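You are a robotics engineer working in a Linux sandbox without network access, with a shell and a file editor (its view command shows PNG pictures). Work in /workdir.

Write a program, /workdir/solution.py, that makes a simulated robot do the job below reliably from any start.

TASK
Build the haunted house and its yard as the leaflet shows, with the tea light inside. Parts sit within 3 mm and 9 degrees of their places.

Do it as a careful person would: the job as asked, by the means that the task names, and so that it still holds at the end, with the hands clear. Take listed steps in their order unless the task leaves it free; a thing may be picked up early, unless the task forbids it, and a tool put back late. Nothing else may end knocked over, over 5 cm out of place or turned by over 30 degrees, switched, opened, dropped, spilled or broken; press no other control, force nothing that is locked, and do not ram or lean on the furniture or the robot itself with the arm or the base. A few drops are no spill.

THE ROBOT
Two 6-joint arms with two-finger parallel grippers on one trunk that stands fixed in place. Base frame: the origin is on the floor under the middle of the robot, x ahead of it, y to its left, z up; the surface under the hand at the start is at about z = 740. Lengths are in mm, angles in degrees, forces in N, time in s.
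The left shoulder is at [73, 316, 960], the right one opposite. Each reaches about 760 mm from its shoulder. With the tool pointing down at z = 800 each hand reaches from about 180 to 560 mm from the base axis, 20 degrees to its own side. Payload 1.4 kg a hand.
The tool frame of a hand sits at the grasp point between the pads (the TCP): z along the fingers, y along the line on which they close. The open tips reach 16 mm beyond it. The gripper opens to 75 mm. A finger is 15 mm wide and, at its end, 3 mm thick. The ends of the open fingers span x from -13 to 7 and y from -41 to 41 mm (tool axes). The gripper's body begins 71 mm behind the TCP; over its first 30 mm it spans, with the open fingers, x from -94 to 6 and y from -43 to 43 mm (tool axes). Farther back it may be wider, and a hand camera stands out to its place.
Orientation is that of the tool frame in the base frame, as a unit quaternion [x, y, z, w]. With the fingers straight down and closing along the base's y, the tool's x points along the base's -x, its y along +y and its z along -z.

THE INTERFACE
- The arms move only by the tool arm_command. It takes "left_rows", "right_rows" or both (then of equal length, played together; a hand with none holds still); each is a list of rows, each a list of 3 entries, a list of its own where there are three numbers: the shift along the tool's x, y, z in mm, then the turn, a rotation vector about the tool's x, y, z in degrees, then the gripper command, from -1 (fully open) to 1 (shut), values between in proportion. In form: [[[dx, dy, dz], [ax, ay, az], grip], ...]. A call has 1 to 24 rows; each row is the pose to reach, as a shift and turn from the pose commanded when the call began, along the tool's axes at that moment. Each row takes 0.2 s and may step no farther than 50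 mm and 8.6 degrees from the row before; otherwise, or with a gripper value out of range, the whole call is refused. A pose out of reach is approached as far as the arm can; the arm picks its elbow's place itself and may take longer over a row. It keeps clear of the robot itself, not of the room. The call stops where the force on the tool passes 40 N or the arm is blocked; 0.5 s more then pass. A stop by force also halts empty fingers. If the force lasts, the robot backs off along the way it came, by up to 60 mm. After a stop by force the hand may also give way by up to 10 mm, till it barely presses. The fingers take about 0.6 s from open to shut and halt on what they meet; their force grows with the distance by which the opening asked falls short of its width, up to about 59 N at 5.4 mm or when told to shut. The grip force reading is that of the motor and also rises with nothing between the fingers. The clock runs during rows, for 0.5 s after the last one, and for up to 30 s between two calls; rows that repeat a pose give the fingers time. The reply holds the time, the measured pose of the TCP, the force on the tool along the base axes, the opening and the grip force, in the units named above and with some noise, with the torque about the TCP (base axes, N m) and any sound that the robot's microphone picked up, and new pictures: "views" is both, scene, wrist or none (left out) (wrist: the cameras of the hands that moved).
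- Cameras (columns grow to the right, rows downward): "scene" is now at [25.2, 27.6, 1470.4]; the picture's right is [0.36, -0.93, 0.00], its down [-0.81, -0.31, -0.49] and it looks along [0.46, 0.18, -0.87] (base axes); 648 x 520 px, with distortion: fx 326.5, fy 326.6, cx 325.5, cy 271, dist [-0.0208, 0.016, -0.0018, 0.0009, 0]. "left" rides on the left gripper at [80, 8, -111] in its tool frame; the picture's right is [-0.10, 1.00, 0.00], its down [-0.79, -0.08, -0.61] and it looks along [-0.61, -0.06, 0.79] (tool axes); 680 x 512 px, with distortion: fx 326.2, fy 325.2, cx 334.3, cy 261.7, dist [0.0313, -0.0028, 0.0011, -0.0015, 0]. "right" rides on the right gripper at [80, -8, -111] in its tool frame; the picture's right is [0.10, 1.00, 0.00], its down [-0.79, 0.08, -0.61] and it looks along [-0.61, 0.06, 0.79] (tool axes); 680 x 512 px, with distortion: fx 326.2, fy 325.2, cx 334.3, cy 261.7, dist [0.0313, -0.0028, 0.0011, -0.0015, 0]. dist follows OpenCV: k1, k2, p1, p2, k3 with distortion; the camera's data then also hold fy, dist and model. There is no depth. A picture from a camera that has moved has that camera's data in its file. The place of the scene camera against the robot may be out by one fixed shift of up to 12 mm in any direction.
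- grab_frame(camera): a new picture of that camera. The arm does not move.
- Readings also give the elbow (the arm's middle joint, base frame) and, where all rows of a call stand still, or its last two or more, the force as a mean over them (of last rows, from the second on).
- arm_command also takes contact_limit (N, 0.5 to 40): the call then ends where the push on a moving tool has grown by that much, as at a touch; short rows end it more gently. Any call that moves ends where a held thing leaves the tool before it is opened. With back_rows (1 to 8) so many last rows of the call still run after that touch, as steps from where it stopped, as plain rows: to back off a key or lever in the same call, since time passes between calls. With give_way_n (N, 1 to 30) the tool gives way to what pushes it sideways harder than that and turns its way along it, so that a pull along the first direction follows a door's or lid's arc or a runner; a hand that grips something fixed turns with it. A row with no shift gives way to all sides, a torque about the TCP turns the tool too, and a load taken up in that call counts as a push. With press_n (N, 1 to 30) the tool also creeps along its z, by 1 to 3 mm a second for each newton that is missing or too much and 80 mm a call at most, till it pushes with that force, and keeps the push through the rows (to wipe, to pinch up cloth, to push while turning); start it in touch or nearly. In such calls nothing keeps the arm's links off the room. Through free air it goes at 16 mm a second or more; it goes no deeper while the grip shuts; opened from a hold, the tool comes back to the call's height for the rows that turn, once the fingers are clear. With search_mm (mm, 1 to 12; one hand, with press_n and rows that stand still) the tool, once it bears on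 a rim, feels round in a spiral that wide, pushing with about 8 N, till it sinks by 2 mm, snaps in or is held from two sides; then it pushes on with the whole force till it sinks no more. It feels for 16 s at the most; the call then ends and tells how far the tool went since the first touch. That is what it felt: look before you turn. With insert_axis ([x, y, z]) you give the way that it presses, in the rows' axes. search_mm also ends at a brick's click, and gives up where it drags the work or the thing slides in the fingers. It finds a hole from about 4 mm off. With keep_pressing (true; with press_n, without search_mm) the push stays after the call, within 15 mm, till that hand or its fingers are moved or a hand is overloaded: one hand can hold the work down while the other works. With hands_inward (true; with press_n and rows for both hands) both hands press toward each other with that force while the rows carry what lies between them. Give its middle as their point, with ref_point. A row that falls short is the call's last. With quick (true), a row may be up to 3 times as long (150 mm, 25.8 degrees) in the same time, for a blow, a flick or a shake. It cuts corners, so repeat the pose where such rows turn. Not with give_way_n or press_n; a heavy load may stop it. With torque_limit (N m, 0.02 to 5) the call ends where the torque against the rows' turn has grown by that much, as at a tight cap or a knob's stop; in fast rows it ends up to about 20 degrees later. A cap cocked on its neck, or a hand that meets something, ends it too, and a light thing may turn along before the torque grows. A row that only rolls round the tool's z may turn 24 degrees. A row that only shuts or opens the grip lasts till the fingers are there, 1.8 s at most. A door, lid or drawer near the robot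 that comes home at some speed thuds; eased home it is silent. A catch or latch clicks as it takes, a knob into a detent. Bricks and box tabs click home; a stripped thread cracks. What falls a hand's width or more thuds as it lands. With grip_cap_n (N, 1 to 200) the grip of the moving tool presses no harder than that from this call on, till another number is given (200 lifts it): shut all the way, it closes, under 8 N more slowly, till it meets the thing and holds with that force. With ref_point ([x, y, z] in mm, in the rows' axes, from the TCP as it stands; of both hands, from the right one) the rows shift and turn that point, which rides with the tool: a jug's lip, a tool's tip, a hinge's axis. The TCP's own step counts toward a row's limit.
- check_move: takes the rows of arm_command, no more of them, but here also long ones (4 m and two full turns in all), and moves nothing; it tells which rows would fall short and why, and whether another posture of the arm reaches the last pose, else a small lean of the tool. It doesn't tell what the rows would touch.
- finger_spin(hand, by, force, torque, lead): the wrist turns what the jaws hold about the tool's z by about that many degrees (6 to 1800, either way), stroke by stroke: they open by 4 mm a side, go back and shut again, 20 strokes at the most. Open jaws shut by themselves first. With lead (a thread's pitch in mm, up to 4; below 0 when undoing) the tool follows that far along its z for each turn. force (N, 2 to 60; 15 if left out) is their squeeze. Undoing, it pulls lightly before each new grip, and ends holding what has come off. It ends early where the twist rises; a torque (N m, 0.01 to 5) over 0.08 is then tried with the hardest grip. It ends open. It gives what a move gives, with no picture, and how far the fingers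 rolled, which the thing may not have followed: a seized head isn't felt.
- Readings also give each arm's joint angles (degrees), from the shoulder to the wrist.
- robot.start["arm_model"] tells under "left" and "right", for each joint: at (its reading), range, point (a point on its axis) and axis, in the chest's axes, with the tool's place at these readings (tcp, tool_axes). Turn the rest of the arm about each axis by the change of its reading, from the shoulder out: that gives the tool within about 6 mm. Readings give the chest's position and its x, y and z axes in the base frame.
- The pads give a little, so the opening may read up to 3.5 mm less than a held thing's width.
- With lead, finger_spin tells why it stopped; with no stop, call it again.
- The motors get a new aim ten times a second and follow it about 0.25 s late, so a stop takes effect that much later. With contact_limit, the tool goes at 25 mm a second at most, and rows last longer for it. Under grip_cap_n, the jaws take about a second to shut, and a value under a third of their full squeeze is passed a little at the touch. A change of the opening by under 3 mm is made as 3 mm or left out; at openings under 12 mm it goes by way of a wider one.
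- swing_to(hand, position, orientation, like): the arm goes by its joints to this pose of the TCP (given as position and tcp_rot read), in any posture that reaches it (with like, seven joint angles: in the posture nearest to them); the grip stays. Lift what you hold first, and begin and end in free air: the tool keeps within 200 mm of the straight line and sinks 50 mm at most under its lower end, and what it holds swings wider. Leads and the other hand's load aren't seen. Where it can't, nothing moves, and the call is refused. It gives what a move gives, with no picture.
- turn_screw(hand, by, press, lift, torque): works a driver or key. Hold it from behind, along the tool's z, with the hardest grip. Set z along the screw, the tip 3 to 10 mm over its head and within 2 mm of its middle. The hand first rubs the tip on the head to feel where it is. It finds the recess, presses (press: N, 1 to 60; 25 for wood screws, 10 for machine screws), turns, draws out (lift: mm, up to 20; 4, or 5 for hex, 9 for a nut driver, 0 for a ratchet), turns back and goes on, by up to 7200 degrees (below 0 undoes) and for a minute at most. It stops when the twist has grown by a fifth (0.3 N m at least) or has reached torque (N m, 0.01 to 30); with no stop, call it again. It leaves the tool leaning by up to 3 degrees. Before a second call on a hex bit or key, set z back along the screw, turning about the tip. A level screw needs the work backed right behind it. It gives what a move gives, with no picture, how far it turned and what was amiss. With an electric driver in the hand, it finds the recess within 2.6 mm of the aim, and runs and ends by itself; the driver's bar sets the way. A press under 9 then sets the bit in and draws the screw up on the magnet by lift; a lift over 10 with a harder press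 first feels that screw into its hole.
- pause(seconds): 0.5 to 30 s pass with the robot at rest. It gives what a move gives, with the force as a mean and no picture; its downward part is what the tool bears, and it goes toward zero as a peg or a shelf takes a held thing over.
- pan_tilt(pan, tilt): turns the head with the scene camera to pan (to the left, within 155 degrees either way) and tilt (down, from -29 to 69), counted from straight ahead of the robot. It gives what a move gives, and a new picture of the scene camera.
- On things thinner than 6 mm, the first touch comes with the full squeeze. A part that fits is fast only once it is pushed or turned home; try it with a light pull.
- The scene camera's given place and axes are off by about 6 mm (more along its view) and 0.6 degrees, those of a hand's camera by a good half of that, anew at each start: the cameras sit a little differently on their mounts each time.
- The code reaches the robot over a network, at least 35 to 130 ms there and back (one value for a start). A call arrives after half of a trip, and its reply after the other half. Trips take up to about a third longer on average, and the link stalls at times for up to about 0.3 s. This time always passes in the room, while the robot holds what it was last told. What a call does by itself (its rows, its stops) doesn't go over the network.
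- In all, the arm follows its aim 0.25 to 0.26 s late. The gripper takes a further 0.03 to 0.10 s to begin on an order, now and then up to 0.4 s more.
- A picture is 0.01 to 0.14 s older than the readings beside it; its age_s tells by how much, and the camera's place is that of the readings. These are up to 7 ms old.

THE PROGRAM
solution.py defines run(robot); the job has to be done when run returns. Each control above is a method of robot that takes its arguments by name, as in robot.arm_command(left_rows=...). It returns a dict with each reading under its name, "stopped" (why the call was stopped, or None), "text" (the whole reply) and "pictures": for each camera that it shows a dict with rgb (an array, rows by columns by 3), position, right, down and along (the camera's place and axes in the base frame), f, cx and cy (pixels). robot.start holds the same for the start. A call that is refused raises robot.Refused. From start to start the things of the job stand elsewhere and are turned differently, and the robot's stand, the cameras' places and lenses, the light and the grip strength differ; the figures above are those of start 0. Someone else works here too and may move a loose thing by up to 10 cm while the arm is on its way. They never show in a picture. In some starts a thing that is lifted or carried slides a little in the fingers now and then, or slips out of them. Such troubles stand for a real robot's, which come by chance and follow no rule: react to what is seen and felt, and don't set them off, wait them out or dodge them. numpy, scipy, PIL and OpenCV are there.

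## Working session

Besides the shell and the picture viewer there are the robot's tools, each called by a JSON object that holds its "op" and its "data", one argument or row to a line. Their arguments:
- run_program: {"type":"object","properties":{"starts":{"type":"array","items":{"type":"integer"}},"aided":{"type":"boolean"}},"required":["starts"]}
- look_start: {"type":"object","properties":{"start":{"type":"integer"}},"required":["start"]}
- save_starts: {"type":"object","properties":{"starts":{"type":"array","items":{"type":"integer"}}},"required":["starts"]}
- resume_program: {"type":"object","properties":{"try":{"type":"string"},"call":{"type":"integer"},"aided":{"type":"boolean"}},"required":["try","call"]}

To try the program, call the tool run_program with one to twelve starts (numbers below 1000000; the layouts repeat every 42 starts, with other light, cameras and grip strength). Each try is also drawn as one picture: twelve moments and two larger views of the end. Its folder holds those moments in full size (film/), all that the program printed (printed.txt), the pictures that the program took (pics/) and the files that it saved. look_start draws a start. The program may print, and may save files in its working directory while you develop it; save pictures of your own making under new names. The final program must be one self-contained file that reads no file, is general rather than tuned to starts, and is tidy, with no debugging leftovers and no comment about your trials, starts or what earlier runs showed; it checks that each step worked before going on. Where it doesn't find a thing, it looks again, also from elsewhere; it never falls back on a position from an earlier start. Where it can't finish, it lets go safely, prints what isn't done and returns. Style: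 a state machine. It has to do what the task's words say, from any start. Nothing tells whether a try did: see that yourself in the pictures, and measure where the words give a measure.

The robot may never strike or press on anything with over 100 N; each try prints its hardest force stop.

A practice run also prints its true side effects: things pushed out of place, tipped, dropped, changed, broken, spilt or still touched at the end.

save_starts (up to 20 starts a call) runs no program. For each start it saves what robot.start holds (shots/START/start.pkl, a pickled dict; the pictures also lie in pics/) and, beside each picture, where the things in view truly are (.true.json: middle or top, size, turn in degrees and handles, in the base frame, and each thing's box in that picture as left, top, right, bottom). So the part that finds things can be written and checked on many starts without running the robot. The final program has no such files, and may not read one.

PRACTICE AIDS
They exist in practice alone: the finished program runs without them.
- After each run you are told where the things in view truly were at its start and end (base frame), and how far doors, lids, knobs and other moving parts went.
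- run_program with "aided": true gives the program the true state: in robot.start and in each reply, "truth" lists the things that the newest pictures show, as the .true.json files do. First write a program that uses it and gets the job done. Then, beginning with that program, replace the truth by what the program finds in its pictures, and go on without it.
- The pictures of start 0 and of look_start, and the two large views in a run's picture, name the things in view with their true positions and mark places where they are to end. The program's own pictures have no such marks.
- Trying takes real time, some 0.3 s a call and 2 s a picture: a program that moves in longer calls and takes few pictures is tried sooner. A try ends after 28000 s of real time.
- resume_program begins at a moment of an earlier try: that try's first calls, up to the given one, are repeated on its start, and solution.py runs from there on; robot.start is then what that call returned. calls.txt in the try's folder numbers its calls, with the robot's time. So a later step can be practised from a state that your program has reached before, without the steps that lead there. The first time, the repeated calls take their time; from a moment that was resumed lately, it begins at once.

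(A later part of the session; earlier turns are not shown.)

```bash
cd /workdir/dev; cat src/80_job.py; cat src/50_moving.py
```

```text
# --------------------------------------------------------------------------
# The job, as a state machine
# --------------------------------------------------------------------------

MOST_TROUBLES, MOST_FITTINGS, MOST_INSPECTIONS = 8, 3, 3


class State(Enum):
    SURVEY = auto()
    CALIBRATE = auto()
    EXAMINE = auto()
    ARRANGE = auto()
    PLAN = auto()
    PICK = auto()
    CARRY = auto()
    FIT = auto()
    RELEASE = auto()
    CHECK = auto()
    RECOVER = auto()
    RETRIEVE = auto()
    INSPECT = auto()
    FINISH = auto()
    END = auto()


class Job:
    def __init__(self, robot):
        rng = np.random.default_rng(1)
        self.robot, self.belief = robot, Belief()
        self.arms, self.eyes = Arms(robot, self.belief, rng), Eyes(robot, self.belief, rng)
        self.finder = Finder(robot, self.belief, self.arms, self.eyes)
        self.spots = STOCK | {name: LYING for name in LOOSE}
        self.planner = Planner(self.belief, self.spots)
        self.todo, self.undone = list(LEAFLET), []
        self.missing, self.unexamined, self.uncalibrated = list(SEARCHES), set(LOOSE), list(SIDE)
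        self.arranged, self.inspections = False, 0
        self.troubles, self.tried = Counter(), {name: [] for name in LEAFLET}
        self.slide = self.hop = self.hand = self.fitting = self.trouble = None
        self.misfits = []  # the spots and manners in which the held piece has not gone in

    def run(self):
        state = State.SURVEY
        while state is not State.END:
            state = self.step(state)
        self.report()

    def report(self):
        if self.undone + self.todo:
            print("Not done:", ", ".join(self.undone + self.todo))
        else:
            print("The haunted house and its yard are built.")

    def step(self, state):
        try:
            return getattr(self, state.name.lower())()
        except (Trouble, self.robot.Refused, ValueError) as trouble:
            print(f"{state.name.lower()}: {trouble}")
            self.trouble = trouble
            blamed = trouble.name if isinstance(trouble, Missing) and trouble.name in LOOSE else self.current()
            self.troubles[blamed] += 1
            if self.troubles[blamed] > MOST_TROUBLES + 4:
                return State.END if state is State.FINISH else State.FINISH
            return State.RECOVER

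    def current(self):
        return self.todo[0] if self.todo else None

    def holding(self):
        return self.hand is not None and self.hand.holds()

    def give_up(self, name):
        """Leave a piece out, and with it those that rest on it."""
        if name in self.todo:
            self.todo.remove(name)
            self.undone.append(name)
        for other in (other for other, spot in LEAFLET.items() if name in spot.mates):
            self.give_up(other)

    def write_off(self, name):
        print("not found:", name)
        self.belief.put(name, None, NOWHERE, [0] * 6)
        self.give_up(name)

    def survey(self):
        hopeless = [name for name in self.missing if name in LOOSE and self.troubles[name] >= MOST_TROUBLES]
        self.unexamined |= set(self.missing) & set(LOOSE)
        lost = self.finder.survey([name for name in self.missing if name not in hopeless])
        if set(lost) & set(BOARDS):
            print("not found:", ", ".join(lost))
            return State.FINISH
        for name in lost + hopeless:
            self.write_off(name)
        self.missing = []
        return State.CALIBRATE

    def calibrate(self):
        while self.uncalibrated:
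            self.finder.calibrate(self.uncalibrated[0])
            self.uncalibrated.pop(0)
        return State.EXAMINE

    def examine(self):
        """Look closely at the loose things that have been moved, or may have been."""
        lying = set(self.planner.lying())
        if lying - self.unexamined:
            self.unexamined |= self.finder.strayed(lying - self.unexamined)
        for name in sorted(self.unexamined & lying):
            self.finder.examine(name)
            self.unexamined.discard(name)
        if self.holding():
            return State.CARRY
        return State.PLAN if self.arranged else State.ARRANGE

    def arrange(self):
        """Draw the base, or a rack, nearer where the arms could not do the rest well."""
        rest = self.todo, self.finder.front
        self.slide = self.slide or self.planner.rack_slide(*rest) or self.planner.base_slide(*rest)
        if self.slide is None:
            self.arranged = True
            return State.PLAN
        for name in self.planner.swept(self.slide):
            self.hop = self.planner.next_hop(name, self.tried[name], aside=True)
            return State.PICK
        slide, self.slide = self.slide, None
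        handle = self.planner.handle(slide)
        if handle is None:
            raise NoWay(f"no way to hold the {slide.board}")
        self.hand = Hand(self.finder, handle.start.hand, handle.start.name, handle.start.grasps[handle.index])
        self.hand.take_hold(0)
        self.planner.slid[slide.board] += 1
        self.unexamined.update(Room(self.belief).lying_on(slide.board))
        self.hand.drag(slide.board, slide.goal)
        if not self.hand.sight():
            raise Missing(slide.board)
        return State.EXAMINE

    def plan(self):
        if self.troubles[self.current()] >= MOST_TROUBLES:
            self.give_up(self.current())
        if not self.todo:
            return State.INSPECT
        if self.spots[self.current()] is LEAFLET[self.current()] and self.finder.confirm(self.current()):
            self.todo.remove(self.current())
            return State.PLAN
        self.slide = self.planner.rack_slide(self.todo, self.finder.front)
        if self.slide:
            return State.ARRANGE
        name = self.planner.in_the_way(self.current())
        self.hop = self.planner.next_hop(name or self.current(), self.tried[name or self.current()], aside=bool(name))
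        return State.PICK

    def pick(self):
        start, index = self.hop.start, self.hop.index
        self.hand = Hand(self.finder, start.hand, start.name, start.grasps[index])
        self.fitting, self.misfits = None, []
        self.tried[start.name].append((start.hand, index))
        self.hand.take_hold(start.manner(index))
        place = self.belief.things[start.name].nominal
        self.hand.attach()
        if self.spots[start.name] is LEAFLET[start.name] and start.spot.joint == "lap":
            self.fitting = Fitting(self.hand, LEAFLET[start.name], place, 0)
            if self.fitting.engaged():
                return State.FIT
        if not self.hand.draw_out(start.spot, start.spot.stroke):
            self.hand.leave(start.spot, place)
            raise Trouble(f"the {start.name} binds")
        return State.CARRY

    def carry(self):
        end, manner = self.planner.end_for(self.hop, self.misfits)
        self.fitting = Fitting(self.hand, end.spot, end.pose, manner)
        self.fitting.arrive()
        return State.FIT

    def fit(self):
        fitting = self.fitting
        for attempt in range(MOST_FITTINGS):
            fitting.measure(from_elsewhere=attempt > 1)
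            if fitting.insert() or not fitting.back_out():
                return State.RELEASE
        self.misfits.append((fitting.spot, fitting.manner))
        if fitting.spot.joint != "pegs":
            self.unexamined.update(self.planner.lying())
        raise Trouble(f"the {fitting.name} does not go in")

    def release(self):
        self.spots[self.hand.name] = self.fitting.spot
        self.hand.leave(self.fitting.spot, self.fitting.pose)
        return State.CHECK

    def check(self):
        name, fitting = self.hand.name, self.fitting
        if fitting.spot.joint == "flat":
            self.unexamined.add(name)
            return State.EXAMINE
        if not self.finder.confirm(name, [camera for camera in (fitting.watcher, fitting.side) if camera]):
            self.belief.loosen(name, LOOSE_IN_PLACE)
            raise Trouble(f"the {name} does not sit in its place")
        if fitting.spot is LEAFLET[name]:
            self.todo.remove(name)
        return State.EXAMINE

    def recover(self):
        """Get the hand free, and go on from what the trouble has left."""
        if isinstance(self.trouble, NoRoute) and self.hand is not None:
            with suppress(NoRoute):
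                self.arms.park(OTHER[self.hand.side])
        if self.holding() and not self.hand.grips():
            return State.RETRIEVE
        if self.holding() and self.fitting and self.fitting.engaged():
            return State.RELEASE
        if self.holding():
            self.hand.get_clear(self.fitting.spot if self.fitting else self.hop.start.spot)
        elif self.hand is not None and self.arms.grips[self.hand.side] == 1:
            self.hand.let_go()
            self.hand.withdraw()
        if isinstance(self.trouble, NoRoute):
            self.arms.park_both()
        if isinstance(self.trouble, NoWay):
            self.arranged, self.slide = False, None
            if self.troubles[self.current()] > 1:
                self.missing = self.planner.lying()
        if isinstance(self.trouble, Missing):
            self.missing = [name for name in SEARCHES if name == self.trouble.name or name in self.missing]
            self.arranged &= self.trouble.name != "base"
        return State.SURVEY if self.missing else State.CALIBRATE

    def retrieve(self):
        """Find a piece that has slipped from the fingers: in the joint that it was over, or else on the table."""
        name, last = self.hand.name, self.belief.pose(self.hand.name)
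        self.belief.attach(name, None, LOOSE_IN_PLACE)
        self.hand.let_go()
        self.hand.withdraw()
        for station in filter(None, (self.hop.start, self.fitting)):
            spot = station.spot
            if spot.board and gap(self.belief.pose(spot.board) @ station.pose, last)[0] < spot.stroke + 30:
                self.belief.put(name, spot.board, station.pose, SEATED)
                if self.finder.confirm(name):
                    self.spots[name] = self.spots[name] if station is self.hop.start else spot
                    return State.PLAN
        self.spots[name] = LYING
        if name in LOOSE:
            self.belief.put(name, None, flat(*last[:2, 3], TOP, 0), LOOSE_MOVES)
            self.missing.append(name)
            return State.SURVEY
        self.write_off(name)
        return State.PLAN

    def inspect(self):
        """Look over the whole work; a piece that has come out of its place is fitted anew, unless others rest on it."""
        self.inspections += 1
        built = [name for name in LEAFLET if name not in self.undone]
        for name in self.finder.displaced(built):
            covered = name == "tea light" or any(name in LEAFLET[other].mates for other in built)
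            self.belief.loosen(name, LOOSE_IN_PLACE)
            (self.undone if covered or self.inspections >= MOST_INSPECTIONS else self.todo).append(name)
        return State.PLAN if self.todo else State.FINISH

    def finish(self):
        if self.holding():
            self.hand.set_down()
        self.arms.park_both()
        return State.END


def run(robot):
    Job(robot).run()
# --------------------------------------------------------------------------
# Moving the arms
# --------------------------------------------------------------------------

STICTION = np.array([0.09, 0.42, 0.22, 0.2, 0.1, 0.3])  # how far each joint trails its command while it moves
STIFFNESS = np.array([80, 80, 80, 12, 10, 10]) * 1000 * math.pi / 180  # N mm per degree


class Trouble(Exception):
    """A step did not go as it should."""


class NoRoute(Trouble):
    """An arm cannot get there; it has touched nothing."""


def between(A, B, step=49.0, turn_step=8.4):
    """Poses on the straight way from A to B, without A."""
    d = untwist(inv(A) @ B)
    count = max(1, math.ceil(norm(d[:3]) / step), math.ceil(norm(d[3:]) / turn_step))
    return ramp(A, B, count)


def lead(move):
    """What the joints' commands must be ahead by, against their friction, for a move of the joints."""
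    return STICTION * np.clip(move / 0.08, -1, 1)


def ramp(A, B, count):
    return list(A @ twist(np.arange(1, count + 1)[:, None] / count * untwist(inv(A) @ B)))


class Arms:
    def __init__(self, robot, belief, rng):
        self.robot, self.belief, self.rng = robot, belief, rng
        belief.read(robot.start)
        self.aims = {hand: arm.reading for hand, arm in belief.arms.items()}
        self.grips, self.adrift = dict.fromkeys(SIDE, -1.0), dict.fromkeys(SIDE, False)

    def play(self, hand, aims, **options):
        """Lead a hand through poses given as the arm reads them."""
        aims = [pose for A, B in zip([self.aims[hand], *aims], aims) for pose in between(A, B)]
        for first in range(0, len(aims), 24):
            some = aims[first:first + 24]
            steps = untwist(inv(self.aims[hand]) @ np.array(some))
            rows = [[step[:3].tolist(), step[3:].tolist(), self.grips[hand]] for step in steps]
            reply = self.robot.arm_command(**{hand + "_rows": rows}, **options)
            self.belief.read(reply)
            short = next((reply[key] for key in reply if "reach" in key), None)
            self.aims[hand] = some[-1]
            if short or reply["stopped"]:
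                self.anchor(hand)
            if short:
                raise NoRoute(f"the {hand} arm fell short: {short}")
            if reply["stopped"]:
                raise Trouble(f"the {hand} arm stopped: {reply['stopped']}")

    def anchor(self, hand):
        """A call that ends early leaves the commanded pose unknown: command the pose at which the arm stands."""
        joints = np.clip(self.belief.arms[hand].joints, JOINT_RANGE[:, 0] + 1, JOINT_RANGE[:, 1] - 1)
        aim = self.aims[hand] = forward(hand, joints)
        self.adrift[hand] = True
        with suppress(self.robot.Refused):
            reply = self.robot.swing_to(hand=hand, position=aim[:3, 3].tolist(), like=np.insert(joints, 2, 0).tolist(),
                                        orientation=Rotation.from_matrix(aim[:3, :3]).as_quat().tolist())
            self.belief.read(reply)
            self.adrift[hand] = bool(reply["stopped"])

    def set_opening(self, hand, opening):
        """The jaws go to this opening with the hand's next move."""
        self.grips[hand] = 1 - 2 * opening / FULL_OPENING

    def jaws(self, hand, opening, **options):
        self.set_opening(hand, opening)
        self.play(hand, [self.aims[hand]] * 2, **options)

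    def posture_for(self, hand, goal):
        """The posture for a true tool pose, or for one a little short of it."""
        for short in (0, 2, 4):
            posture = self.belief.posture(hand, drawn_in(hand, goal, short))
            if self.belief.slack(hand, posture) > -1:
                break
        if slack(posture) <= -1:
            raise NoRoute(f"a pose is out of the {hand} arm's reach")
        return posture

    def travel(self, hand, posture, insist=False, step=45.0):
        """Go to a posture round all obstacles; if it insists, also by a narrow way."""
        room = Room(self.belief)
        room.openings[hand] = max(room.openings[hand], (1 - self.grips[hand]) * FULL_OPENING / 2)
        route = room.route(hand, posture, self.rng) or insist and room.route(hand, posture, self.rng, 4.0)
        if not route:
            raise NoRoute(f"no free way for the {hand} arm")
        aims, last = [], posture_of(hand, self.aims[hand])
        for q in route:
            fine = forward(hand, last + np.linspace(0, 1, 41)[:, None] * (q - last))
            distances, angles = gap(fine[:-1], fine[1:])
            along = np.r_[0, np.cumsum(np.maximum(distances / step, angles / 7.5))]
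            parts = np.interp(np.linspace(0, along[-1], math.ceil(along[-1]) + 2)[1:], along, np.linspace(0, 1, 41))
            aims += list(forward(hand, last + parts[:, None] * (q - last)))
            aims.append(aims[-1])
            last = q
        self.play(hand, aims)
        if self.adrift[hand]:
            self.anchor(hand)

    def park(self, hand, posture=PARKED):
        if abs(self.belief.arms[hand].joints - posture).max() > 3:
            self.travel(hand, posture, posture is PARKED)

    def park_both(self):
        """One arm may be in the other's way, so each gets a second turn."""
        for hand in SIDE:
            with suppress(NoRoute):
                self.park(hand)
        for hand in SIDE:
            self.park(hand)

    def go(self, hand, goal, then=()):
        """Travel to a true tool pose. The other arm makes way for it, and for the poses that follow."""
        posture, other = self.posture_for(hand, goal), OTHER[hand]
        for aside in (self.belief.arms[other].joints, HOME, PARKED):
            room = Room(self.belief).suppose(other, self.belief.tools(other, aside))
            if aside is PARKED or room.from_other_arm(hand, np.array([goal, *then])).min() > 22:
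                try:
                    self.park(other, aside)
                    return self.travel(hand, posture, aside is PARKED)
                except NoRoute:
                    if aside is PARKED:
                        raise

    def slide(self, hand, *goals, step=15.0):
        """Go straight to each of some true tool poses."""
        aims, last = [], posture_of(hand, self.belief.arms[hand].reading)
        for goal in goals:
            wanted = self.posture_for(hand, goal)
            start, end = forward(hand, np.array([last, wanted]) + lead(wanted - last))
            aims += [start] + between(start, end, step, 3.0)
            last = wanted
        self.play(hand, aims)

    def settle(self, hand, goal, tolerance, frame=np.eye(4), tries=4):
        """Correct the tool's pose until a frame that rides on it is where it should be."""
        for _ in range(tries):
            if (abs(untwist(inv(goal @ frame) @ self.belief.pose(hand) @ frame)[:3]) < tolerance).all():
                return
            self.slide(hand, goal)

    def bearing(self, hand, goal, force, point, way=(0, 0, 0)):
        """The command under which the tool, at a true pose and about to move a short way, exerts a force at a point."""
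        wanted = self.posture_for(hand, goal)
        moved = apply(forward(hand, wanted + np.vstack([np.zeros(6), 0.01 * np.eye(6)])), apply(inv(goal), [point]))[:, 0]
        torques = (moved[1:] - moved[0]) @ force / math.radians(0.01)
        return forward(hand, wanted + lead(self.posture_for(hand, shift(*way) @ goal) - wanted) + torques / STIFFNESS)

    def relax(self, hand):
        """Stop pushing, and stay where the arm is."""
        self.play(hand, ramp(self.aims[hand], self.belief.arms[hand].reading, 2))
```

```bash
cd /workdir/dev; cat harness.py; cat stub.py; ls ../runs/037_start510/ck_* | head -50; grep -n -i "state\|==" ../runs/037_start510/log.txt | head -60
```

```text
"""development only: counts calls, logs fits and steps, saves checkpoints"""
import os; os.environ['OMP_NUM_THREADS']='1'; os.environ['OPENBLAS_NUM_THREADS']='1'
from load import *
import traceback, functools, resource
cv2.setNumThreads(1)
LOG=[None]; NOW=[0.0,0]
def log(*a):
    if LOG[0] is None: LOG[0]=open('log.txt','a',buffering=1)
    print(f'{NOW[0]:6.1f} #{NOW[1]}',*a,file=LOG[0])
core.print=lambda *a:(log('PRINT',*a),print(f'{NOW[0]:.0f}',*a))
def r1(v): return '['+' '.join(f'{x:.1f}' for x in v)+']'
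class Counted:
    def __init__(s,robot,n=0): s._r=robot; s.n=n; s.start=robot.start; s.Refused=robot.Refused; s.last=robot.start; s.log=[]; s.seen={}; s.note(robot.start)
    def note(s,r):
        for x in r.get('truth') or []:
            key=(x['name'],*x['centre'],x.get('yaw'),x.get('tilt'))
            if key not in s.seen and NOW[0]>=0: s.seen[key]=1; log('      TRUTH',x['name'],x['centre'],'yaw',x.get('yaw'),'tilt',x.get('tilt'))
    def __getattr__(s,k):
        f=getattr(s._r,k)
        def g(*a,**kw):
            r=f(*a,**kw); s.n+=1; s.last=r; NOW[:]=r.get('t',NOW[0]),s.n; s.note(r)
            s.log.append((s.n,k,kw,{a:b for a,b in r.items() if a not in('pictures','text')}))
            if r.get('heard'): log('      SOUND',r['heard'])
            return r
        return g
def save(obj,name):
    class P(pickle.Pickler):
        def persistent_id(s,o): return 'robot' if isinstance(o,Counted) else None
    P(open(name,'wb')).dump(obj)
def restore(name,robot):
    class U(pickle.Unpickler):
        def persistent_load(s,p): return robot
    return U(open(name,'rb')).load()
def wrap(cls,name):
    def deco(g):
        f=getattr(cls,name); setattr(cls,name,lambda self,*a,**k:g(f,self,*a,**k))
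    return deco
@wrap(Eyes,'take')
def _(f,self,camera):
    p=f(self,camera); p.n=self.robot.n; p.state=(self.belief.x.copy(),); return p
@wrap(Eyes,'thing')
def _(f,self,picture,name,*a,**k):
    self.label=name
    try: return f(self,picture,name,*a,**k)
    finally: self.label='fingers'
@wrap(Eyes,'match')
def _(f,self,picture,edges,relation,*a,**k):
    T0=relation(self.belief.x); fit=f(self,picture,edges,relation,*a,**k); label=getattr(self,'label','fingers')
    if fit is not None:
        fit.info=(picture,edges,label,untwist(inv(T0)@fit.pose))
        log(f'        ({picture.camera[0]} {label}: sh {fit.share:.2f} am {fit.amount:.0f} su {fit.surprise:.0f} d {r1(fit.info[3])})')
    return fit
@wrap(Eyes,'accept')
def _(f,self,fit):
    if fit is not None:
        picture,edges,label,d=fit.info; n=getattr(picture,'n',NOW[1])
        log(f'      {picture.camera[0]} {label}: {"ok" if fit else "NO"} sh {fit.share:.2f} am {fit.amount:.0f} su {fit.surprise:.0f} d {r1(d)}')
        picture.marks=getattr(picture,'marks',[])+[(picture.project(apply(fit.pose,edges.points)).astype(np.float32),bool(fit),label)]
        pickle.dump((picture.camera,picture.marks),open(f'fit_{n:04d}.pkl','wb'))
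    return f(self,fit)
@wrap(Arms,'play')
def _(f,self,hand,aims,**k):
    try: return f(self,hand,aims,**k)
    finally:
        a=self.belief.arms[hand]; F=JOB[0].fitting; who=sys._getframe(2).f_code.co_name+'<'+sys._getframe(3).f_code.co_name
        extra=''
        if STATE[0] is State.FIT and F.side==hand and F.hand.holds():
            extra='state '+r1(F.state())
            if F.manner: extra+=' edge '+r1(F.leading(F.state()))
        log(f'    {hand[0]} {who} rows {len(aims)} lag {r1(self.aims[hand][:3,3]-a.reading[:3,3])} w {a.opening:.1f} F {r1(self.robot.last.get(hand+'_contact_force',[0]))} {extra}')
@wrap(Fitting,'glance')
def _(f,self):
    s=f(self); who=sys._getframe(2).f_code.co_name
    log(f'  GLANCE {who} {self.name} aim {r1(self.aim)} read {r1(self.leading(self.state()))} seen {r1(self.leading(s))} state {r1(s)}'); return s
@wrap(Fitting,'insert')
def _(f,self):
    t=NOW[0]; r=f(self); log(f'  INSERT {self.name} {self.side} {self.spot.joint} manner {self.manner} {"OK" if r else "FAIL"} {NOW[0]-t:.0f}s'); return r
@wrap(Hand,'draw_out')
def _(f,self,*a):
    r=f(self,*a); log(f'    drawn {self.name} {r}'); return r
@wrap(Finder,'strayed')
def _(f,self,names):
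    o=f(self,names); log('    strayed',sorted(o),'of',sorted(names)); return o
@wrap(Finder,'offset')
def _(f,self,picture,name):
    o=f(self,picture,name); log('    offset',name,None if o is None else r1(o)); return o
JOB=[None]; STATE=[None]
def drive(robot,prepare=None,limit=1e9,resume=None):
    R=Counted(robot); state=State.SURVEY
    if resume: J,state,R.n=restore(resume,R); J.belief.read(robot.start)
    else: J=Job(R)
    JOB[0]=J
    if prepare: state=prepare(J) or state
    try:
        while state is not State.END:
            if state in (State.PLAN,State.ARRANGE,State.CARRY,State.INSPECT): save((J,state,R.n),f'ck_{R.n:04d}.pkl')
            if NOW[0]>limit and state in (State.PLAN,State.RECOVER,State.ARRANGE): state=State.FINISH
            STATE[0]=state; log(state.name,J.current(),f'cpu {time.process_time():.0f}'); new=J.step(state)
            if state in (State.PLAN,State.ARRANGE) and new is State.PICK:
                h=J.hop; log('  hop',h.start.name,h.start.hand,f'grasp {h.index} cost {h.cost:.1f}','to place' if h.end.spot is LEAFLET[h.start.name] else f'to stop {h.end.spot.board} {r1(h.end.spot.place[:2,3])}')
            if state in (State.SURVEY,State.EXAMINE,State.ARRANGE) and J.planner.lying():
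                for n in SEARCHES: T=J.belief.pose(n); log('  at',n,r1(T[:3,3]),f'yaw {heading(T):.1f} tilt {tilt_of(T):.1f}')
            state=new
        J.report()
    except Exception:
        log(traceback.format_exc()); print(traceback.format_exc()[-600:])
    pickle.dump(R.log,open('calls.pkl','wb'))
    log('end rss',resource.getrusage(resource.RUSAGE_SELF).ru_maxrss//1024,'cpu',time.process_time())
import sys; sys.path.insert(0,'/workdir/dev')
from harness import *
def run(robot):
    drive(robot, None, 1650)
../runs/037_start510/ck_0026.pkl
../runs/037_start510/ck_0032.pkl
../runs/037_start510/ck_0046.pkl
../runs/037_start510/ck_0053.pkl
../runs/037_start510/ck_0073.pkl
../runs/037_start510/ck_0080.pkl
../runs/037_start510/ck_0101.pkl
../runs/037_start510/ck_0109.pkl
../runs/037_start510/ck_0143.pkl
../runs/037_start510/ck_0150.pkl
../runs/037_start510/ck_0297.pkl
../runs/037_start510/ck_0329.pkl
../runs/037_start510/ck_0338.pkl
../runs/037_start510/ck_0358.pkl
../runs/037_start510/ck_0365.pkl
../runs/037_start510/ck_0384.pkl
../runs/037_start510/ck_0393.pkl
../runs/037_start510/ck_0411.pkl
../runs/037_start510/ck_0417.pkl
../runs/037_start510/ck_0434.pkl
../runs/037_start510/ck_0442.pkl
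../runs/037_start510/ck_0470.pkl
../runs/037_start510/ck_0476.pkl
../runs/037_start510/ck_0495.pkl
../runs/037_start510/ck_0506.pkl
../runs/037_start510/ck_0526.pkl
../runs/037_start510/ck_0532.pkl
../runs/037_start510/ck_0554.pkl
../runs/037_start510/ck_0562.pkl
../runs/037_start510/ck_0583.pkl
../runs/037_start510/ck_0589.pkl
../runs/037_start510/ck_0609.pkl
../runs/037_start510/ck_0618.pkl
../runs/037_start510/ck_0633.pkl
../runs/037_start510/ck_0642.pkl
../runs/037_start510/ck_0662.pkl
../runs/037_start510/ck_0669.pkl
../runs/037_start510/ck_0699.pkl
../runs/037_start510/ck_0707.pkl
../runs/037_start510/ck_0737.pkl
177:  81.0 #36     r slide<hover rows 2 lag [-1.5 1.6 -4.0] w 35.9 F [3.5 2.3 2.0] state [-1.8 0.4 13.8 -8.7 -0.2 -0.3] edge [-1.7 0.1 2.9]
178:  82.1 #37     r slide<settle rows 2 lag [-0.2 2.6 -1.5] w 35.9 F [-1.3 -2.6 -1.2] state [-1.1 -0.8 13.7 -8.9 -0.2 -0.0] edge [-1.1 -1.0 2.7]
179:  83.5 #38     r slide<land rows 4 lag [0.0 2.1 -1.2] w 35.9 F [-5.9 -9.6 1.0] state [-0.8 -0.5 7.1 -8.6 -0.2 -0.2] edge [-0.8 -0.7 -3.7]
184:  83.5 #39   GLANCE land tea light aim [0.0 -2.0] read [-0.8 -0.7 -3.7] seen [-1.3 -1.0 -3.3] state [-1.4 -0.8 7.5 -8.5 -0.5 -0.1]
185:  87.0 #40     r follow<right rows 12 lag [-6.2 -2.0 -14.0] w 35.9 F [-3.8 -5.1 3.1] state [1.0 3.5 -1.1 0.5 0.2 0.1] edge [0.9 3.5 -8.9]
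190:  87.0 #41   GLANCE press_home tea light aim [0.0 -2.0] read [0.9 3.5 -8.9] seen [0.0 1.0 -8.0] state [0.1 1.0 -0.2 0.4 -0.0 0.2]
247: 122.4 #59     l slide<hover rows 2 lag [-2.3 -0.9 -3.0] w 3.0 F [0.8 1.0 0.0] state [0.3 -1.5 11.1 -15.8 0.3 0.2] edge [0.3 -1.6 2.8]
248: 123.9 #60     l slide<land rows 4 lag [-1.5 0.2 -6.0] w 3.0 F [4.7 0.0 3.8] state [-0.5 -1.3 7.7 -15.6 0.4 -0.1] edge [-0.5 -1.3 -0.6]
257: 123.9 #62   GLANCE land left wall aim [0.0 -2.0] read [-0.7 -1.3 -0.5] seen [-0.7 -1.2 -0.5] state [-0.7 -1.1 7.7 -15.7 0.3 0.3]
258: 127.4 #63     l follow<hook rows 10 lag [-7.4 6.9 -12.1] w 3.0 F [-0.2 -1.0 3.0] state [0.0 1.2 6.7 -15.2 0.0 -0.3] edge [0.0 1.1 -1.5]
267: 127.4 #65   GLANCE hook left wall aim [0.0 -2.0] read [0.1 1.0 -1.5] seen [0.1 -0.2 -1.0] state [0.1 -0.1 7.2 -15.5 -0.2 -0.1]
268: 131.2 #66     l follow<right rows 12 lag [-4.5 3.2 -8.1] w 3.0 F [-2.5 1.1 3.4] state [0.6 0.8 0.3 -0.3 -0.0 -0.0] edge [0.6 0.8 -7.5]
277: 131.2 #68   GLANCE press_home left wall aim [0.0 -2.0] read [0.5 0.9 -7.6] seen [0.1 0.2 -7.4] state [0.1 0.2 0.3 -0.6 -0.1 0.1]
336: 165.7 #86     l slide<hover rows 2 lag [2.0 -1.7 0.5] w 3.0 F [-3.2 1.9 0.5] state [-1.2 -1.1 9.1 -15.9 0.0 -0.1] edge [-1.2 -1.2 0.9]
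337: 166.8 #87     l slide<settle rows 2 lag [1.0 -0.5 1.8] w 3.0 F [-2.4 0.8 -0.7] state [-1.0 -1.9 10.1 -16.1 0.1 0.2] edge [-1.0 -1.9 1.9]
338: 168.0 #88     l slide<land rows 3 lag [-0.9 0.5 -5.6] w 3.0 F [-0.9 0.6 2.0] state [-0.4 -1.4 6.9 -15.9 -0.1 -0.1] edge [-0.4 -1.5 -1.3]
348: 168.0 #90   GLANCE land right wall aim [0.0 -2.0] read [-0.3 -0.9 -1.1] seen [0.3 -0.1 -1.2] state [0.4 -0.0 7.0 -15.2 0.0 0.3]
349: 171.7 #91     l follow<hook rows 10 lag [-7.5 9.4 -13.8] w 3.0 F [-0.5 -0.8 3.6] state [-0.1 0.8 6.0 -15.8 -0.3 -0.3] edge [-0.1 0.7 -2.2]
359: 171.7 #93   GLANCE hook right wall aim [0.0 -2.0] read [-0.2 0.6 -2.3] seen [0.3 -0.2 -1.4] state [0.3 -0.1 6.8 -15.5 -0.3 0.0]
360: 175.8 #94     l follow<right rows 12 lag [-3.1 4.2 -9.3] w 3.0 F [-9.1 4.5 1.9] state [-0.2 0.2 0.0 -0.7 0.3 -0.1] edge [-0.2 0.2 -7.7]
369: 175.8 #96   GLANCE press_home right wall aim [0.0 -2.0] read [-0.3 0.2 -7.7] seen [0.3 -0.2 -7.1] state [0.3 -0.2 0.6 -0.4 0.5 0.1]
436: 211.2 #115     l slide<hover rows 2 lag [-0.4 -0.2 2.8] w 3.3 F [2.2 -1.1 0.8] state [-0.4 0.7 73.8 0.1 0.3 -0.3]
437: 212.2 #116     l slide<settle rows 2 lag [-0.2 0.4 2.1] w 3.3 F [2.3 -0.8 -0.3] state [0.3 0.8 74.5 0.2 0.3 -0.2]
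438: 213.2 #117     l slide<settle rows 2 lag [-0.3 0.1 1.7] w 3.3 F [1.3 -0.8 0.7] state [-0.4 1.0 74.9 0.2 0.3 -0.1]
439: 214.3 #118     l slide<settle rows 2 lag [-0.3 -0.4 2.3] w 3.3 F [3.2 -1.9 0.5] state [-1.4 0.9 74.3 0.1 0.3 -0.1]
440: 215.5 #119     l slide<lower rows 3 lag [0.1 -0.5 3.6] w 3.3 F [5.7 -1.7 1.7] state [-1.5 0.7 64.3 -0.0 0.3 0.0]
441: 216.8 #120     l slide<lower rows 3 lag [-0.3 -1.2 3.2] w 3.3 F [2.6 -0.9 -1.1] state [-1.0 0.6 54.7 0.0 0.2 0.0]
442: 218.0 #121     l slide<lower rows 3 lag [-0.4 -0.3 -1.5] w 3.3 F [3.6 0.0 0.8] state [-1.2 0.6 46.2 0.0 0.2 0.1]
443: 219.2 #122     l slide<lower rows 3 lag [-1.4 -1.1 -3.6] w 3.3 F [2.2 1.2 2.3] state [-1.5 0.1 36.5 -0.1 0.4 -0.2]
444: 220.5 #123     l slide<lower rows 3 lag [-0.1 0.7 -6.3] w 3.3 F [1.8 -0.9 4.5] state [1.6 0.5 34.3 0.1 -0.4 -0.1]
454: 220.5 #125   GLANCE lower window gable aim [0.0 -0.0] read [1.4 0.5 -35.8] seen [0.1 0.3 -35.4] state [0.1 0.3 34.6 0.2 -0.3 0.1]
455: 222.7 #126     l slide<hover rows 2 lag [-1.0 0.6 0.1] w 3.3 F [6.1 -0.4 -0.1] state [0.8 0.2 35.2 -0.2 -0.1 -0.3]
473: 224.8 #129     l slide<hover rows 2 lag [-0.4 -0.6 4.7] w 3.3 F [-2.6 1.4 -2.8] state [-0.4 0.5 34.9 -0.2 0.0 -0.0]
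474: 226.0 #130     l slide<lower rows 3 lag [-0.6 -0.7 -0.1] w 3.3 F [2.0 0.3 0.3] state [0.1 1.0 28.3 -0.0 -0.0 0.0]
475: 227.3 #131     l slide<lower rows 3 lag [-1.6 -0.4 -2.9] w 3.3 F [-0.1 -0.6 1.5] state [0.7 0.7 18.7 0.1 -0.1 -0.0]
476: 228.5 #132     l slide<lower rows 3 lag [-1.8 0.3 -2.0] w 3.3 F [-2.7 0.3 0.5] state [-0.4 0.7 7.2 -0.2 0.1 0.0]
477: 229.8 #133     l slide<lower rows 3 lag [-2.3 -1.8 -11.9] w 3.3 F [-3.0 -0.1 4.0] state [-0.2 0.8 6.4 0.1 -0.0 0.0]
486: 229.8 #135   GLANCE lower window gable aim [0.0 -0.0] read [-0.4 0.6 -63.6] seen [-0.1 0.0 -62.5] state [-0.1 0.0 7.5 0.0 0.1 -0.1]
487: 234.0 #136     l follow<wiggle rows 13 lag [-4.9 4.2 -5.6] w 3.3 F [9.9 -2.3 1.1] state [-3.1 1.1 0.1 0.1 0.4 0.9]
497: 234.0 #138   GLANCE press_home window gable aim [0.0 -0.0] read [-2.8 1.4 -69.9] seen [0.3 0.4 -69.8] state [0.3 0.4 0.2 0.3 0.2 0.3]
563: 269.2 #156     l slide<hover rows 2 lag [0.8 1.1 2.8] w 3.0 F [-0.5 -0.5 1.1] state [1.5 -1.2 73.0 -0.2 -0.2 -0.4]
564: 270.2 #157     l slide<settle rows 2 lag [-0.1 0.8 -0.4] w 3.0 F [-8.8 5.3 -4.0] state [0.4 -0.4 74.6 -0.4 -0.1 -0.3]
565: 271.5 #158     l slide<lower rows 3 lag [0.1 1.4 2.0] w 3.0 F [3.1 -0.4 0.5] state [1.0 0.2 65.5 -0.1 -0.3 0.1]
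566: 272.8 #159     l slide<lower rows 3 lag [-1.1 1.2 -2.3] w 3.0 F [-0.6 0.4 1.4] state [1.1 0.4 55.2 -0.1 -0.1 0.1]
567: 274.0 #160     l slide<lower rows 3 lag [-0.5 0.4 1.4] w 3.0 F [2.3 -2.2 1.1] state [0.9 0.4 45.0 -0.1 -0.3 0.1]
568: 275.2 #161     l slide<lower rows 3 lag [-0.7 0.7 -3.9] w 3.0 F [-0.6 0.5 0.9] state [0.9 -0.6 36.1 -0.2 -0.2 0.0]
569: 276.5 #162     l slide<lower rows 3 lag [-0.9 1.1 -12.2] w 3.0 F [6.0 -3.9 5.0] state [1.2 0.2 35.5 0.1 -0.4 0.1]
578: 276.5 #164   GLANCE lower door gable aim [0.0 -0.0] read [1.1 0.6 -34.5] seen [0.8 1.6 -34.6] state [0.8 1.6 35.4 0.8 -0.5 0.4]
579: 278.4 #165     l slide<hover rows 2 lag [1.2 -0.3 1.2] w 3.0 F [0.2 1.1 -3.7] state [0.3 -1.3 37.3 -0.1 -0.1 -0.3]
596: 280.2 #168     l slide<hover rows 2 lag [-0.4 1.0 -0.5] w 3.0 F [-2.1 1.4 -0.5] state [1.2 -0.7 37.0 -0.1 0.1 -0.2]
597: 281.2 #169     l slide<settle rows 2 lag [0.0 1.9 3.1] w 3.0 F [4.0 -3.4 -0.4] state [1.2 -0.0 37.3 0.0 -0.1 -0.2]
598: 282.3 #170     l slide<settle rows 2 lag [0.1 1.4 2.2] w 3.0 F [-2.7 2.4 -0.3] state [1.4 0.9 40.1 0.1 -0.1 -0.0]
599: 283.3 #171     l slide<settle rows 2 lag [-0.2 0.9 0.6] w 3.0 F [2.5 -1.4 -0.2] state [0.9 0.5 39.0 -0.1 -0.1 -0.1]
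600: 284.6 #172     l slide<lower rows 3 lag [-0.4 2.0 -2.9] w 3.0 F [4.0 -3.6 1.1] state [0.8 -0.7 29.1 -0.3 -0.1 0.0]
601: 285.8 #173     l slide<lower rows 3 lag [-0.1 1.4 -3.1] w 3.0 F [0.9 -0.3 0.6] state [0.7 -1.1 19.4 -0.3 -0.1 0.0]
602: 287.0 #174     l slide<lower rows 3 lag [-0.7 1.2 -2.9] w 3.0 F [0.9 -1.5 2.4] state [0.4 -0.8 9.5 -0.5 -0.1 0.0]
603: 288.3 #175     l slide<lower rows 3 lag [-1.1 1.3 -11.0] w 3.0 F [0.9 -1.4 5.1] state [0.4 -0.8 7.7 -0.5 -0.1 0.1]
612: 288.3 #177   GLANCE lower door gable aim [0.0 -0.0] read [0.4 -0.9 -62.2] seen [0.5 -1.0 -61.8] state [0.5 -1.0 8.2 -0.3 -0.1 -0.1]
613: 292.5 #178     l follow<wiggle rows 13 lag [-1.7 1.5 -7.9] w 3.0 F [0.6 -0.1 2.8] state [0.8 -1.6 8.1 -0.3 -0.1 0.3]
614: 293.8 #179     l slide<lower rows 3 lag [-0.0 1.7 -12.5] w 3.0 F [3.4 -2.2 6.4] state [0.4 -0.9 7.9 -0.3 0.0 -0.1]
```

```bash
cd /workdir/dev; grep -n "door gable" ../runs/037_start510/log.txt | grep -i "GLANCE\|INSERT\|^.*PICK\|hop\|PRINT" | cut -c1-170 | sed 's/aim.*read/read/' | head -70; sed -n '612,700p' ../runs/037_start510/log.txt | grep -v "(" | cut -c1-160
```

```text
522: 239.6 #143   hop door gable left grasp 14 cost 0.0 to place
523: 239.6 #143 PICK door gable cpu 44
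578: 276.5 #164   GLANCE lower door gable read [1.1 0.6 -34.5] seen [0.8 1.6 -34.6] state [0.8 1.6 35.4 0.8 -0.5 0.4]
612: 288.3 #177   GLANCE lower door gable read [0.4 -0.9 -62.2] seen [0.5 -1.0 -61.8] state [0.5 -1.0 8.2 -0.3 -0.1 -0.1]
624: 293.8 #181   GLANCE lower door gable read [0.7 -1.0 -62.1] seen [0.3 -0.8 -61.8] state [0.3 -0.8 8.2 0.0 -0.0 -0.1]
636: 300.9 #185   GLANCE lower door gable read [0.1 -0.5 -62.2] seen [0.3 -0.6 -61.9] state [0.3 -0.6 8.1 0.2 -0.2 -0.1]
648: 306.6 #189   GLANCE lower door gable read [0.1 -0.3 -62.2] seen [0.3 -1.2 -61.7] state [0.3 -1.2 8.3 -0.2 0.2 -0.4]
660: 313.8 #193   GLANCE lower door gable read [1.4 -0.1 -62.5] seen [0.5 -1.5 -61.7] state [0.5 -1.5 8.3 -0.6 -0.3 -0.4]
672: 319.4 #197   GLANCE lower door gable read [0.9 -0.2 -61.9] seen [0.5 -0.6 -61.8] state [0.5 -0.6 8.2 0.3 -0.3 -0.3]
684: 326.5 #201   GLANCE lower door gable read [1.7 -0.1 -62.3] seen [0.3 -0.9 -61.7] state [0.3 -0.9 8.3 -0.0 0.0 -0.3]
696: 332.4 #205   GLANCE lower door gable read [2.0 -0.2 -62.0] seen [0.2 -0.6 -61.8] state [0.2 -0.6 8.2 0.1 -0.2 -0.1]
697: 332.4 #205   INSERT door gable left lap manner 0 FAIL 65s
727: 337.4 #211   GLANCE lower door gable read [0.8 -1.1 -62.3] seen [0.4 -0.8 -61.7] state [0.4 -0.8 8.3 0.1 -0.4 -0.1]
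739: 344.6 #215   GLANCE lower door gable read [1.0 -0.7 -62.2] seen [0.5 -0.8 -61.6] state [0.5 -0.8 8.4 -0.0 -0.2 -0.0]
751: 350.3 #219   GLANCE lower door gable read [0.8 -0.2 -62.2] seen [1.0 -1.3 -61.5] state [1.0 -1.3 8.5 -0.1 -0.3 -0.5]
763: 357.4 #223   GLANCE lower door gable read [1.5 -1.0 -61.9] seen [0.6 -1.2 -61.4] state [0.6 -1.2 8.6 -0.1 -0.1 -0.3]
775: 363.0 #227   GLANCE lower door gable read [1.7 -1.1 -61.6] seen [0.4 -1.2 -61.3] state [0.4 -1.2 8.7 -0.3 0.1 -0.4]
787: 370.1 #231   GLANCE lower door gable read [2.4 -1.1 -61.9] seen [0.5 -1.1 -61.3] state [0.5 -1.1 8.7 -0.2 -0.2 -0.2]
798: 375.8 #235   GLANCE lower door gable read [1.6 -0.6 -61.9] seen [0.6 -1.2 -61.5] state [0.6 -1.2 8.5 -0.3 -0.3 -0.3]
810: 382.7 #239   GLANCE lower door gable read [1.3 -0.5 -62.1] seen [0.4 -1.3 -61.4] state [0.4 -1.3 8.6 -0.3 -0.1 -0.2]
822: 388.5 #243   GLANCE lower door gable read [1.8 -0.8 -62.0] seen [0.5 -1.3 -61.4] state [0.5 -1.3 8.6 -0.3 0.1 -0.4]
823: 388.5 #243   INSERT door gable left lap manner 0 FAIL 54s
854: 396.2 #250   GLANCE lower door gable read [0.2 -1.3 -62.6] seen [0.4 -0.9 -61.5] state [0.4 -0.9 8.5 -0.1 0.1 -0.2]
866: 403.3 #254   GLANCE lower door gable read [0.3 -1.0 -62.7] seen [0.5 -1.0 -61.6] state [0.5 -1.0 8.4 -0.2 0.1 -0.3]
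877: 409.1 #258   GLANCE lower door gable read [1.1 -1.5 -62.8] seen [0.4 -0.7 -61.6] state [0.4 -0.7 8.4 -0.0 0.1 -0.1]
888: 415.8 #262   GLANCE lower door gable read [0.7 -0.9 -62.7] seen [0.6 -0.8 -61.7] state [0.6 -0.8 8.3 0.1 -0.0 -0.3]
899: 421.2 #266   GLANCE lower door gable read [0.5 -0.6 -62.8] seen [0.8 -0.6 -61.9] state [0.8 -0.6 8.1 0.3 -0.2 -0.3]
910: 428.0 #270   GLANCE lower door gable read [0.8 -0.8 -62.8] seen [0.8 -0.6 -61.7] state [0.8 -0.6 8.3 0.2 -0.1 -0.1]
922: 433.3 #274   GLANCE lower door gable read [0.5 -0.9 -62.7] seen [0.4 -0.8 -61.8] state [0.4 -0.8 8.2 -0.1 0.1 -0.1]
933: 440.3 #278   GLANCE lower door gable read [0.3 -0.6 -62.9] seen [0.6 -0.6 -62.0] state [0.6 -0.6 8.0 0.1 -0.1 -0.1]
944: 445.7 #282   GLANCE lower door gable read [0.7 -0.3 -62.7] seen [0.5 -0.7 -61.9] state [0.5 -0.7 8.1 0.1 0.0 0.2]
945: 445.7 #282   INSERT door gable left lap manner 0 FAIL 52s
947: 447.6 #283 PRINT fit: the door gable does not go in
978: 464.3 #293 PRINT check: the door gable does not sit in its place
1050: 495.1 #305   hop door gable left grasp 12 cost 0.0 to place
1051: 495.1 #305 PICK door gable cpu 90
1101: 520.8 #320   GLANCE lower door gable read [0.1 1.4 -62.9] seen [1.4 -0.7 -62.2] state [1.4 -0.7 7.8 -0.2 -0.4 -0.2]
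1112: 527.6 #324   GLANCE press_home door gable read [0.4 0.4 -69.3] seen [0.7 -0.7 -69.5] state [0.7 -0.7 0.5 -0.2 -0.0 -0.2]
1113: 527.6 #324   INSERT door gable left lap manner 0 OK 10s
 288.3 #177   GLANCE lower door gable aim [0.0 -0.0] read [0.4 -0.9 -62.2] seen [0.5 -1.0 -61.8] state [0.5 -1.0 8.2 -0.3 -0.1 -0.1]
 292.5 #178     l follow<wiggle rows 13 lag [-1.7 1.5 -7.9] w 3.0 F [0.6 -0.1 2.8] state [0.8 -1.6 8.1 -0.3 -0.1 0.3]
 293.8 #179     l slide<lower rows 3 lag [-0.0 1.7 -12.5] w 3.0 F [3.4 -2.2 6.4] state [0.4 -0.9 7.9 -0.3 0.0 -0.1]
 293.8 #181       r base: ok sh 0.91 am 463 su 0 d [-0.2 0.1 -0.0 0.0 0.0 -0.0]
 293.8 #181       l base: ok sh 0.73 am 678 su 2 d [0.2 0.4 -0.4 0.2 0.2 0.0]
 293.8 #181       r door gable: ok sh 0.70 am 150 su 0 d [0.0 0.0 0.2 0.0 -0.0 0.0]
 293.8 #181       l door gable: ok sh 0.83 am 96 su 3 d [-0.4 0.7 -0.1 0.5 0.2 -0.0]
 293.8 #181   GLANCE lower door gable aim [0.0 -0.0] read [0.7 -1.0 -62.1] seen [0.3 -0.8 -61.8] state [0.3 -0.8 8.2 0.0 -0.0 -0.1]
 299.6 #182     l follow<sweep rows 20 lag [-2.9 1.0 -10.6] w 3.0 F [-1.4 -0.4 3.8] state [0.7 -1.7 7.7 -0.3 -0.1 -0.0]
 300.9 #183     l slide<lower rows 3 lag [0.4 1.9 -12.8] w 3.0 F [2.1 -1.5 6.3] state [0.1 -0.7 7.8 -0.0 -0.1 -0.1]
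 300.9 #185       r base: ok sh 0.91 am 465 su 0 d [0.0 -0.2 -0.0 0.0 0.0 0.0]
 300.9 #185       l base: ok sh 0.69 am 645 su 2 d [-0.4 0.9 -0.8 0.3 0.3 0.0]
 300.9 #185       r door gable: ok sh 0.68 am 147 su 0 d [0.0 0.3 -0.2 0.1 -0.1 -0.1]
 300.9 #185       l door gable: ok sh 0.80 am 94 su 2 d [-0.4 0.7 -0.1 0.4 0.2 0.1]
 300.9 #185   GLANCE lower door gable aim [0.0 -0.0] read [0.1 -0.5 -62.2] seen [0.3 -0.6 -61.9] state [0.3 -0.6 8.1 0.2 -0.2 -0.1]
 305.4 #186     l follow<wiggle rows 13 lag [-2.6 1.0 -8.3] w 3.0 F [6.4 -3.8 3.6] state [0.3 -0.8 8.6 -0.3 0.1 0.4]
 306.6 #187     l slide<lower rows 3 lag [-1.0 1.4 -12.0] w 3.0 F [3.1 -1.9 5.4] state [0.2 -0.3 7.8 -0.4 0.2 -0.1]
 306.6 #189       r base: ok sh 0.91 am 467 su 0 d [0.1 0.1 -0.0 0.0 0.0 0.0]
 306.6 #189       l base: ok sh 0.72 am 673 su 1 d [-0.4 1.2 -0.5 0.1 0.1 0.1]
 306.6 #189       r door gable: ok sh 0.71 am 152 su 0 d [-0.0 -0.3 0.1 -0.1 -0.1 -0.2]
 306.6 #189       l door gable: ok sh 0.82 am 95 su 3 d [-0.3 0.6 -0.1 0.5 0.2 -0.0]
 306.6 #189   GLANCE lower door gable aim [0.0 -0.0] read [0.1 -0.3 -62.2] seen [0.3 -1.2 -61.7] state [0.3 -1.2 8.3 -0.2 0.2 -0.4]
 312.5 #190     l follow<sweep rows 20 lag [-2.6 1.9 -10.7] w 3.0 F [-1.9 1.0 3.6] state [0.8 -1.4 7.8 -0.1 -0.0 -0.2]
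 313.8 #191     l slide<lower rows 3 lag [-0.4 1.6 -12.5] w 3.0 F [-1.4 0.8 5.1] state [0.8 -0.9 7.5 -0.1 -0.0 -0.1]
 313.8 #193       r base: ok sh 0.90 am 460 su 2 d [-0.6 -0.7 -0.0 0.0 0.0 0.1]
 313.8 #193       l base: ok sh 0.72 am 668 su 6 d [0.7 1.2 -1.0 0.4 0.3 -0.0]
 313.8 #193       r door gable: ok sh 0.75 am 160 su 0 d [-0.2 0.0 -0.1 0.1 -0.0 0.1]
 313.8 #193       l door gable: ok sh 0.53 am 106 su 1 d [-0.2 -0.3 0.1 -0.2 0.0 -0.3]
 313.8 #193   GLANCE lower door gable aim [0.0 -0.0] read [1.4 -0.1 -62.5] seen [0.5 -1.5 -61.7] state [0.5 -1.5 8.3 -0.6 -0.3 -0.4]
 318.2 #194     l follow<wiggle rows 13 lag [-2.7 2.0 -8.0] w 3.0 F [1.1 -1.1 2.9] state [2.5 -0.9 8.0 -0.2 -0.3 0.0]
 319.4 #195     l slide<lower rows 3 lag [-0.3 2.5 -12.9] w 3.0 F [5.7 -6.1 4.4] state [1.4 0.4 8.1 0.3 -0.2 -0.3]
 319.4 #197       r base: ok sh 0.90 am 469 su 1 d [0.5 0.6 -0.0 0.0 0.0 -0.1]
 319.4 #197       l base: ok sh 0.71 am 661 su 3 d [0.2 0.8 -0.2 0.4 0.2 -0.1]
 319.4 #197       r door gable: ok sh 0.75 am 160 su 0 d [-0.0 -0.1 0.0 -0.0 -0.1 -0.1]
 319.4 #197       l door gable: ok sh 0.79 am 92 su 3 d [-0.3 0.7 -0.1 0.5 0.2 -0.0]
 319.4 #197   GLANCE lower door gable aim [0.0 -0.0] read [0.9 -0.2 -61.9] seen [0.5 -0.6 -61.8] state [0.5 -0.6 8.2 0.3 -0.3 -0.3]
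 325.2 #198     l follow<sweep rows 20 lag [-2.5 2.4 -10.3] w 3.0 F [-1.8 0.7 4.0] state [0.7 -1.1 7.7 -0.1 -0.0 -0.1]
 326.5 #199     l slide<lower rows 3 lag [-0.7 1.9 -12.8] w 3.0 F [0.1 -1.9 6.3] state [1.2 -0.5 7.7 -0.1 -0.0 -0.2]
 326.5 #201       r base: ok sh 0.91 am 467 su 1 d [-0.5 -0.3 -0.0 0.0 0.0 0.1]
 326.5 #201       l base: ok sh 0.72 am 674 su 3 d [1.0 1.0 -0.6 0.2 0.1 -0.1]
 326.5 #201       r door gable: ok sh 0.74 am 159 su 0 d [-0.2 -0.3 0.1 -0.1 -0.1 -0.1]
 326.5 #201       l door gable: ok sh 0.83 am 97 su 3 d [-0.2 0.7 -0.1 0.5 0.2 -0.1]
 326.5 #201   GLANCE lower door gable aim [0.0 -0.0] read [1.7 -0.1 -62.3] seen [0.3 -0.9 -61.7] state [0.3 -0.9 8.3 -0.0 0.0 -0.3]
 331.1 #202     l follow<wiggle rows 13 lag [-2.2 2.6 -8.0] w 3.0 F [6.8 -4.1 4.0] state [1.5 -0.5 8.2 -0.1 -0.0 0.1]
 332.4 #203     l slide<lower rows 3 lag [0.0 2.7 -12.6] w 3.0 F [5.6 -4.0 6.2] state [1.5 -0.3 8.0 0.1 -0.2 -0.2]
 332.4 #205       r base: ok sh 0.90 am 465 su 0 d [-0.5 -0.1 0.0 0.0 -0.0 0.0]
 332.4 #205       l base: ok sh 0.69 am 645 su 5 d [1.6 0.8 -0.3 0.4 0.1 -0.2]
 332.4 #205       r door gable: ok sh 0.73 am 156 su 0 d [-0.0 0.0 -0.0 0.0 -0.2 -0.1]
 332.4 #205       l door gable: ok sh 0.81 am 94 su 2 d [-0.3 0.7 -0.1 0.5 0.3 -0.0]
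 332.4 #205   GLANCE lower door gable aim [0.0 -0.0] read [2.0 -0.2 -62.0] seen [0.2 -0.6 -61.8] state [0.2 -0.6 8.2 0.1 -0.2 -0.1]
 332.4 #205   INSERT door gable left lap manner 0 FAIL 65s
 334.7 #206     l slide<back_out rows 2 lag [1.0 1.4 2.8] w 3.0 F [4.2 -2.9 -0.4] state [2.1 0.1 11.1 0.1 -0.2 -0.3]
 334.7 #207       r base: ok sh 0.90 am 492 su 0 d [0.1 -0.1 0.0 0.0 0.0 0.0]
```

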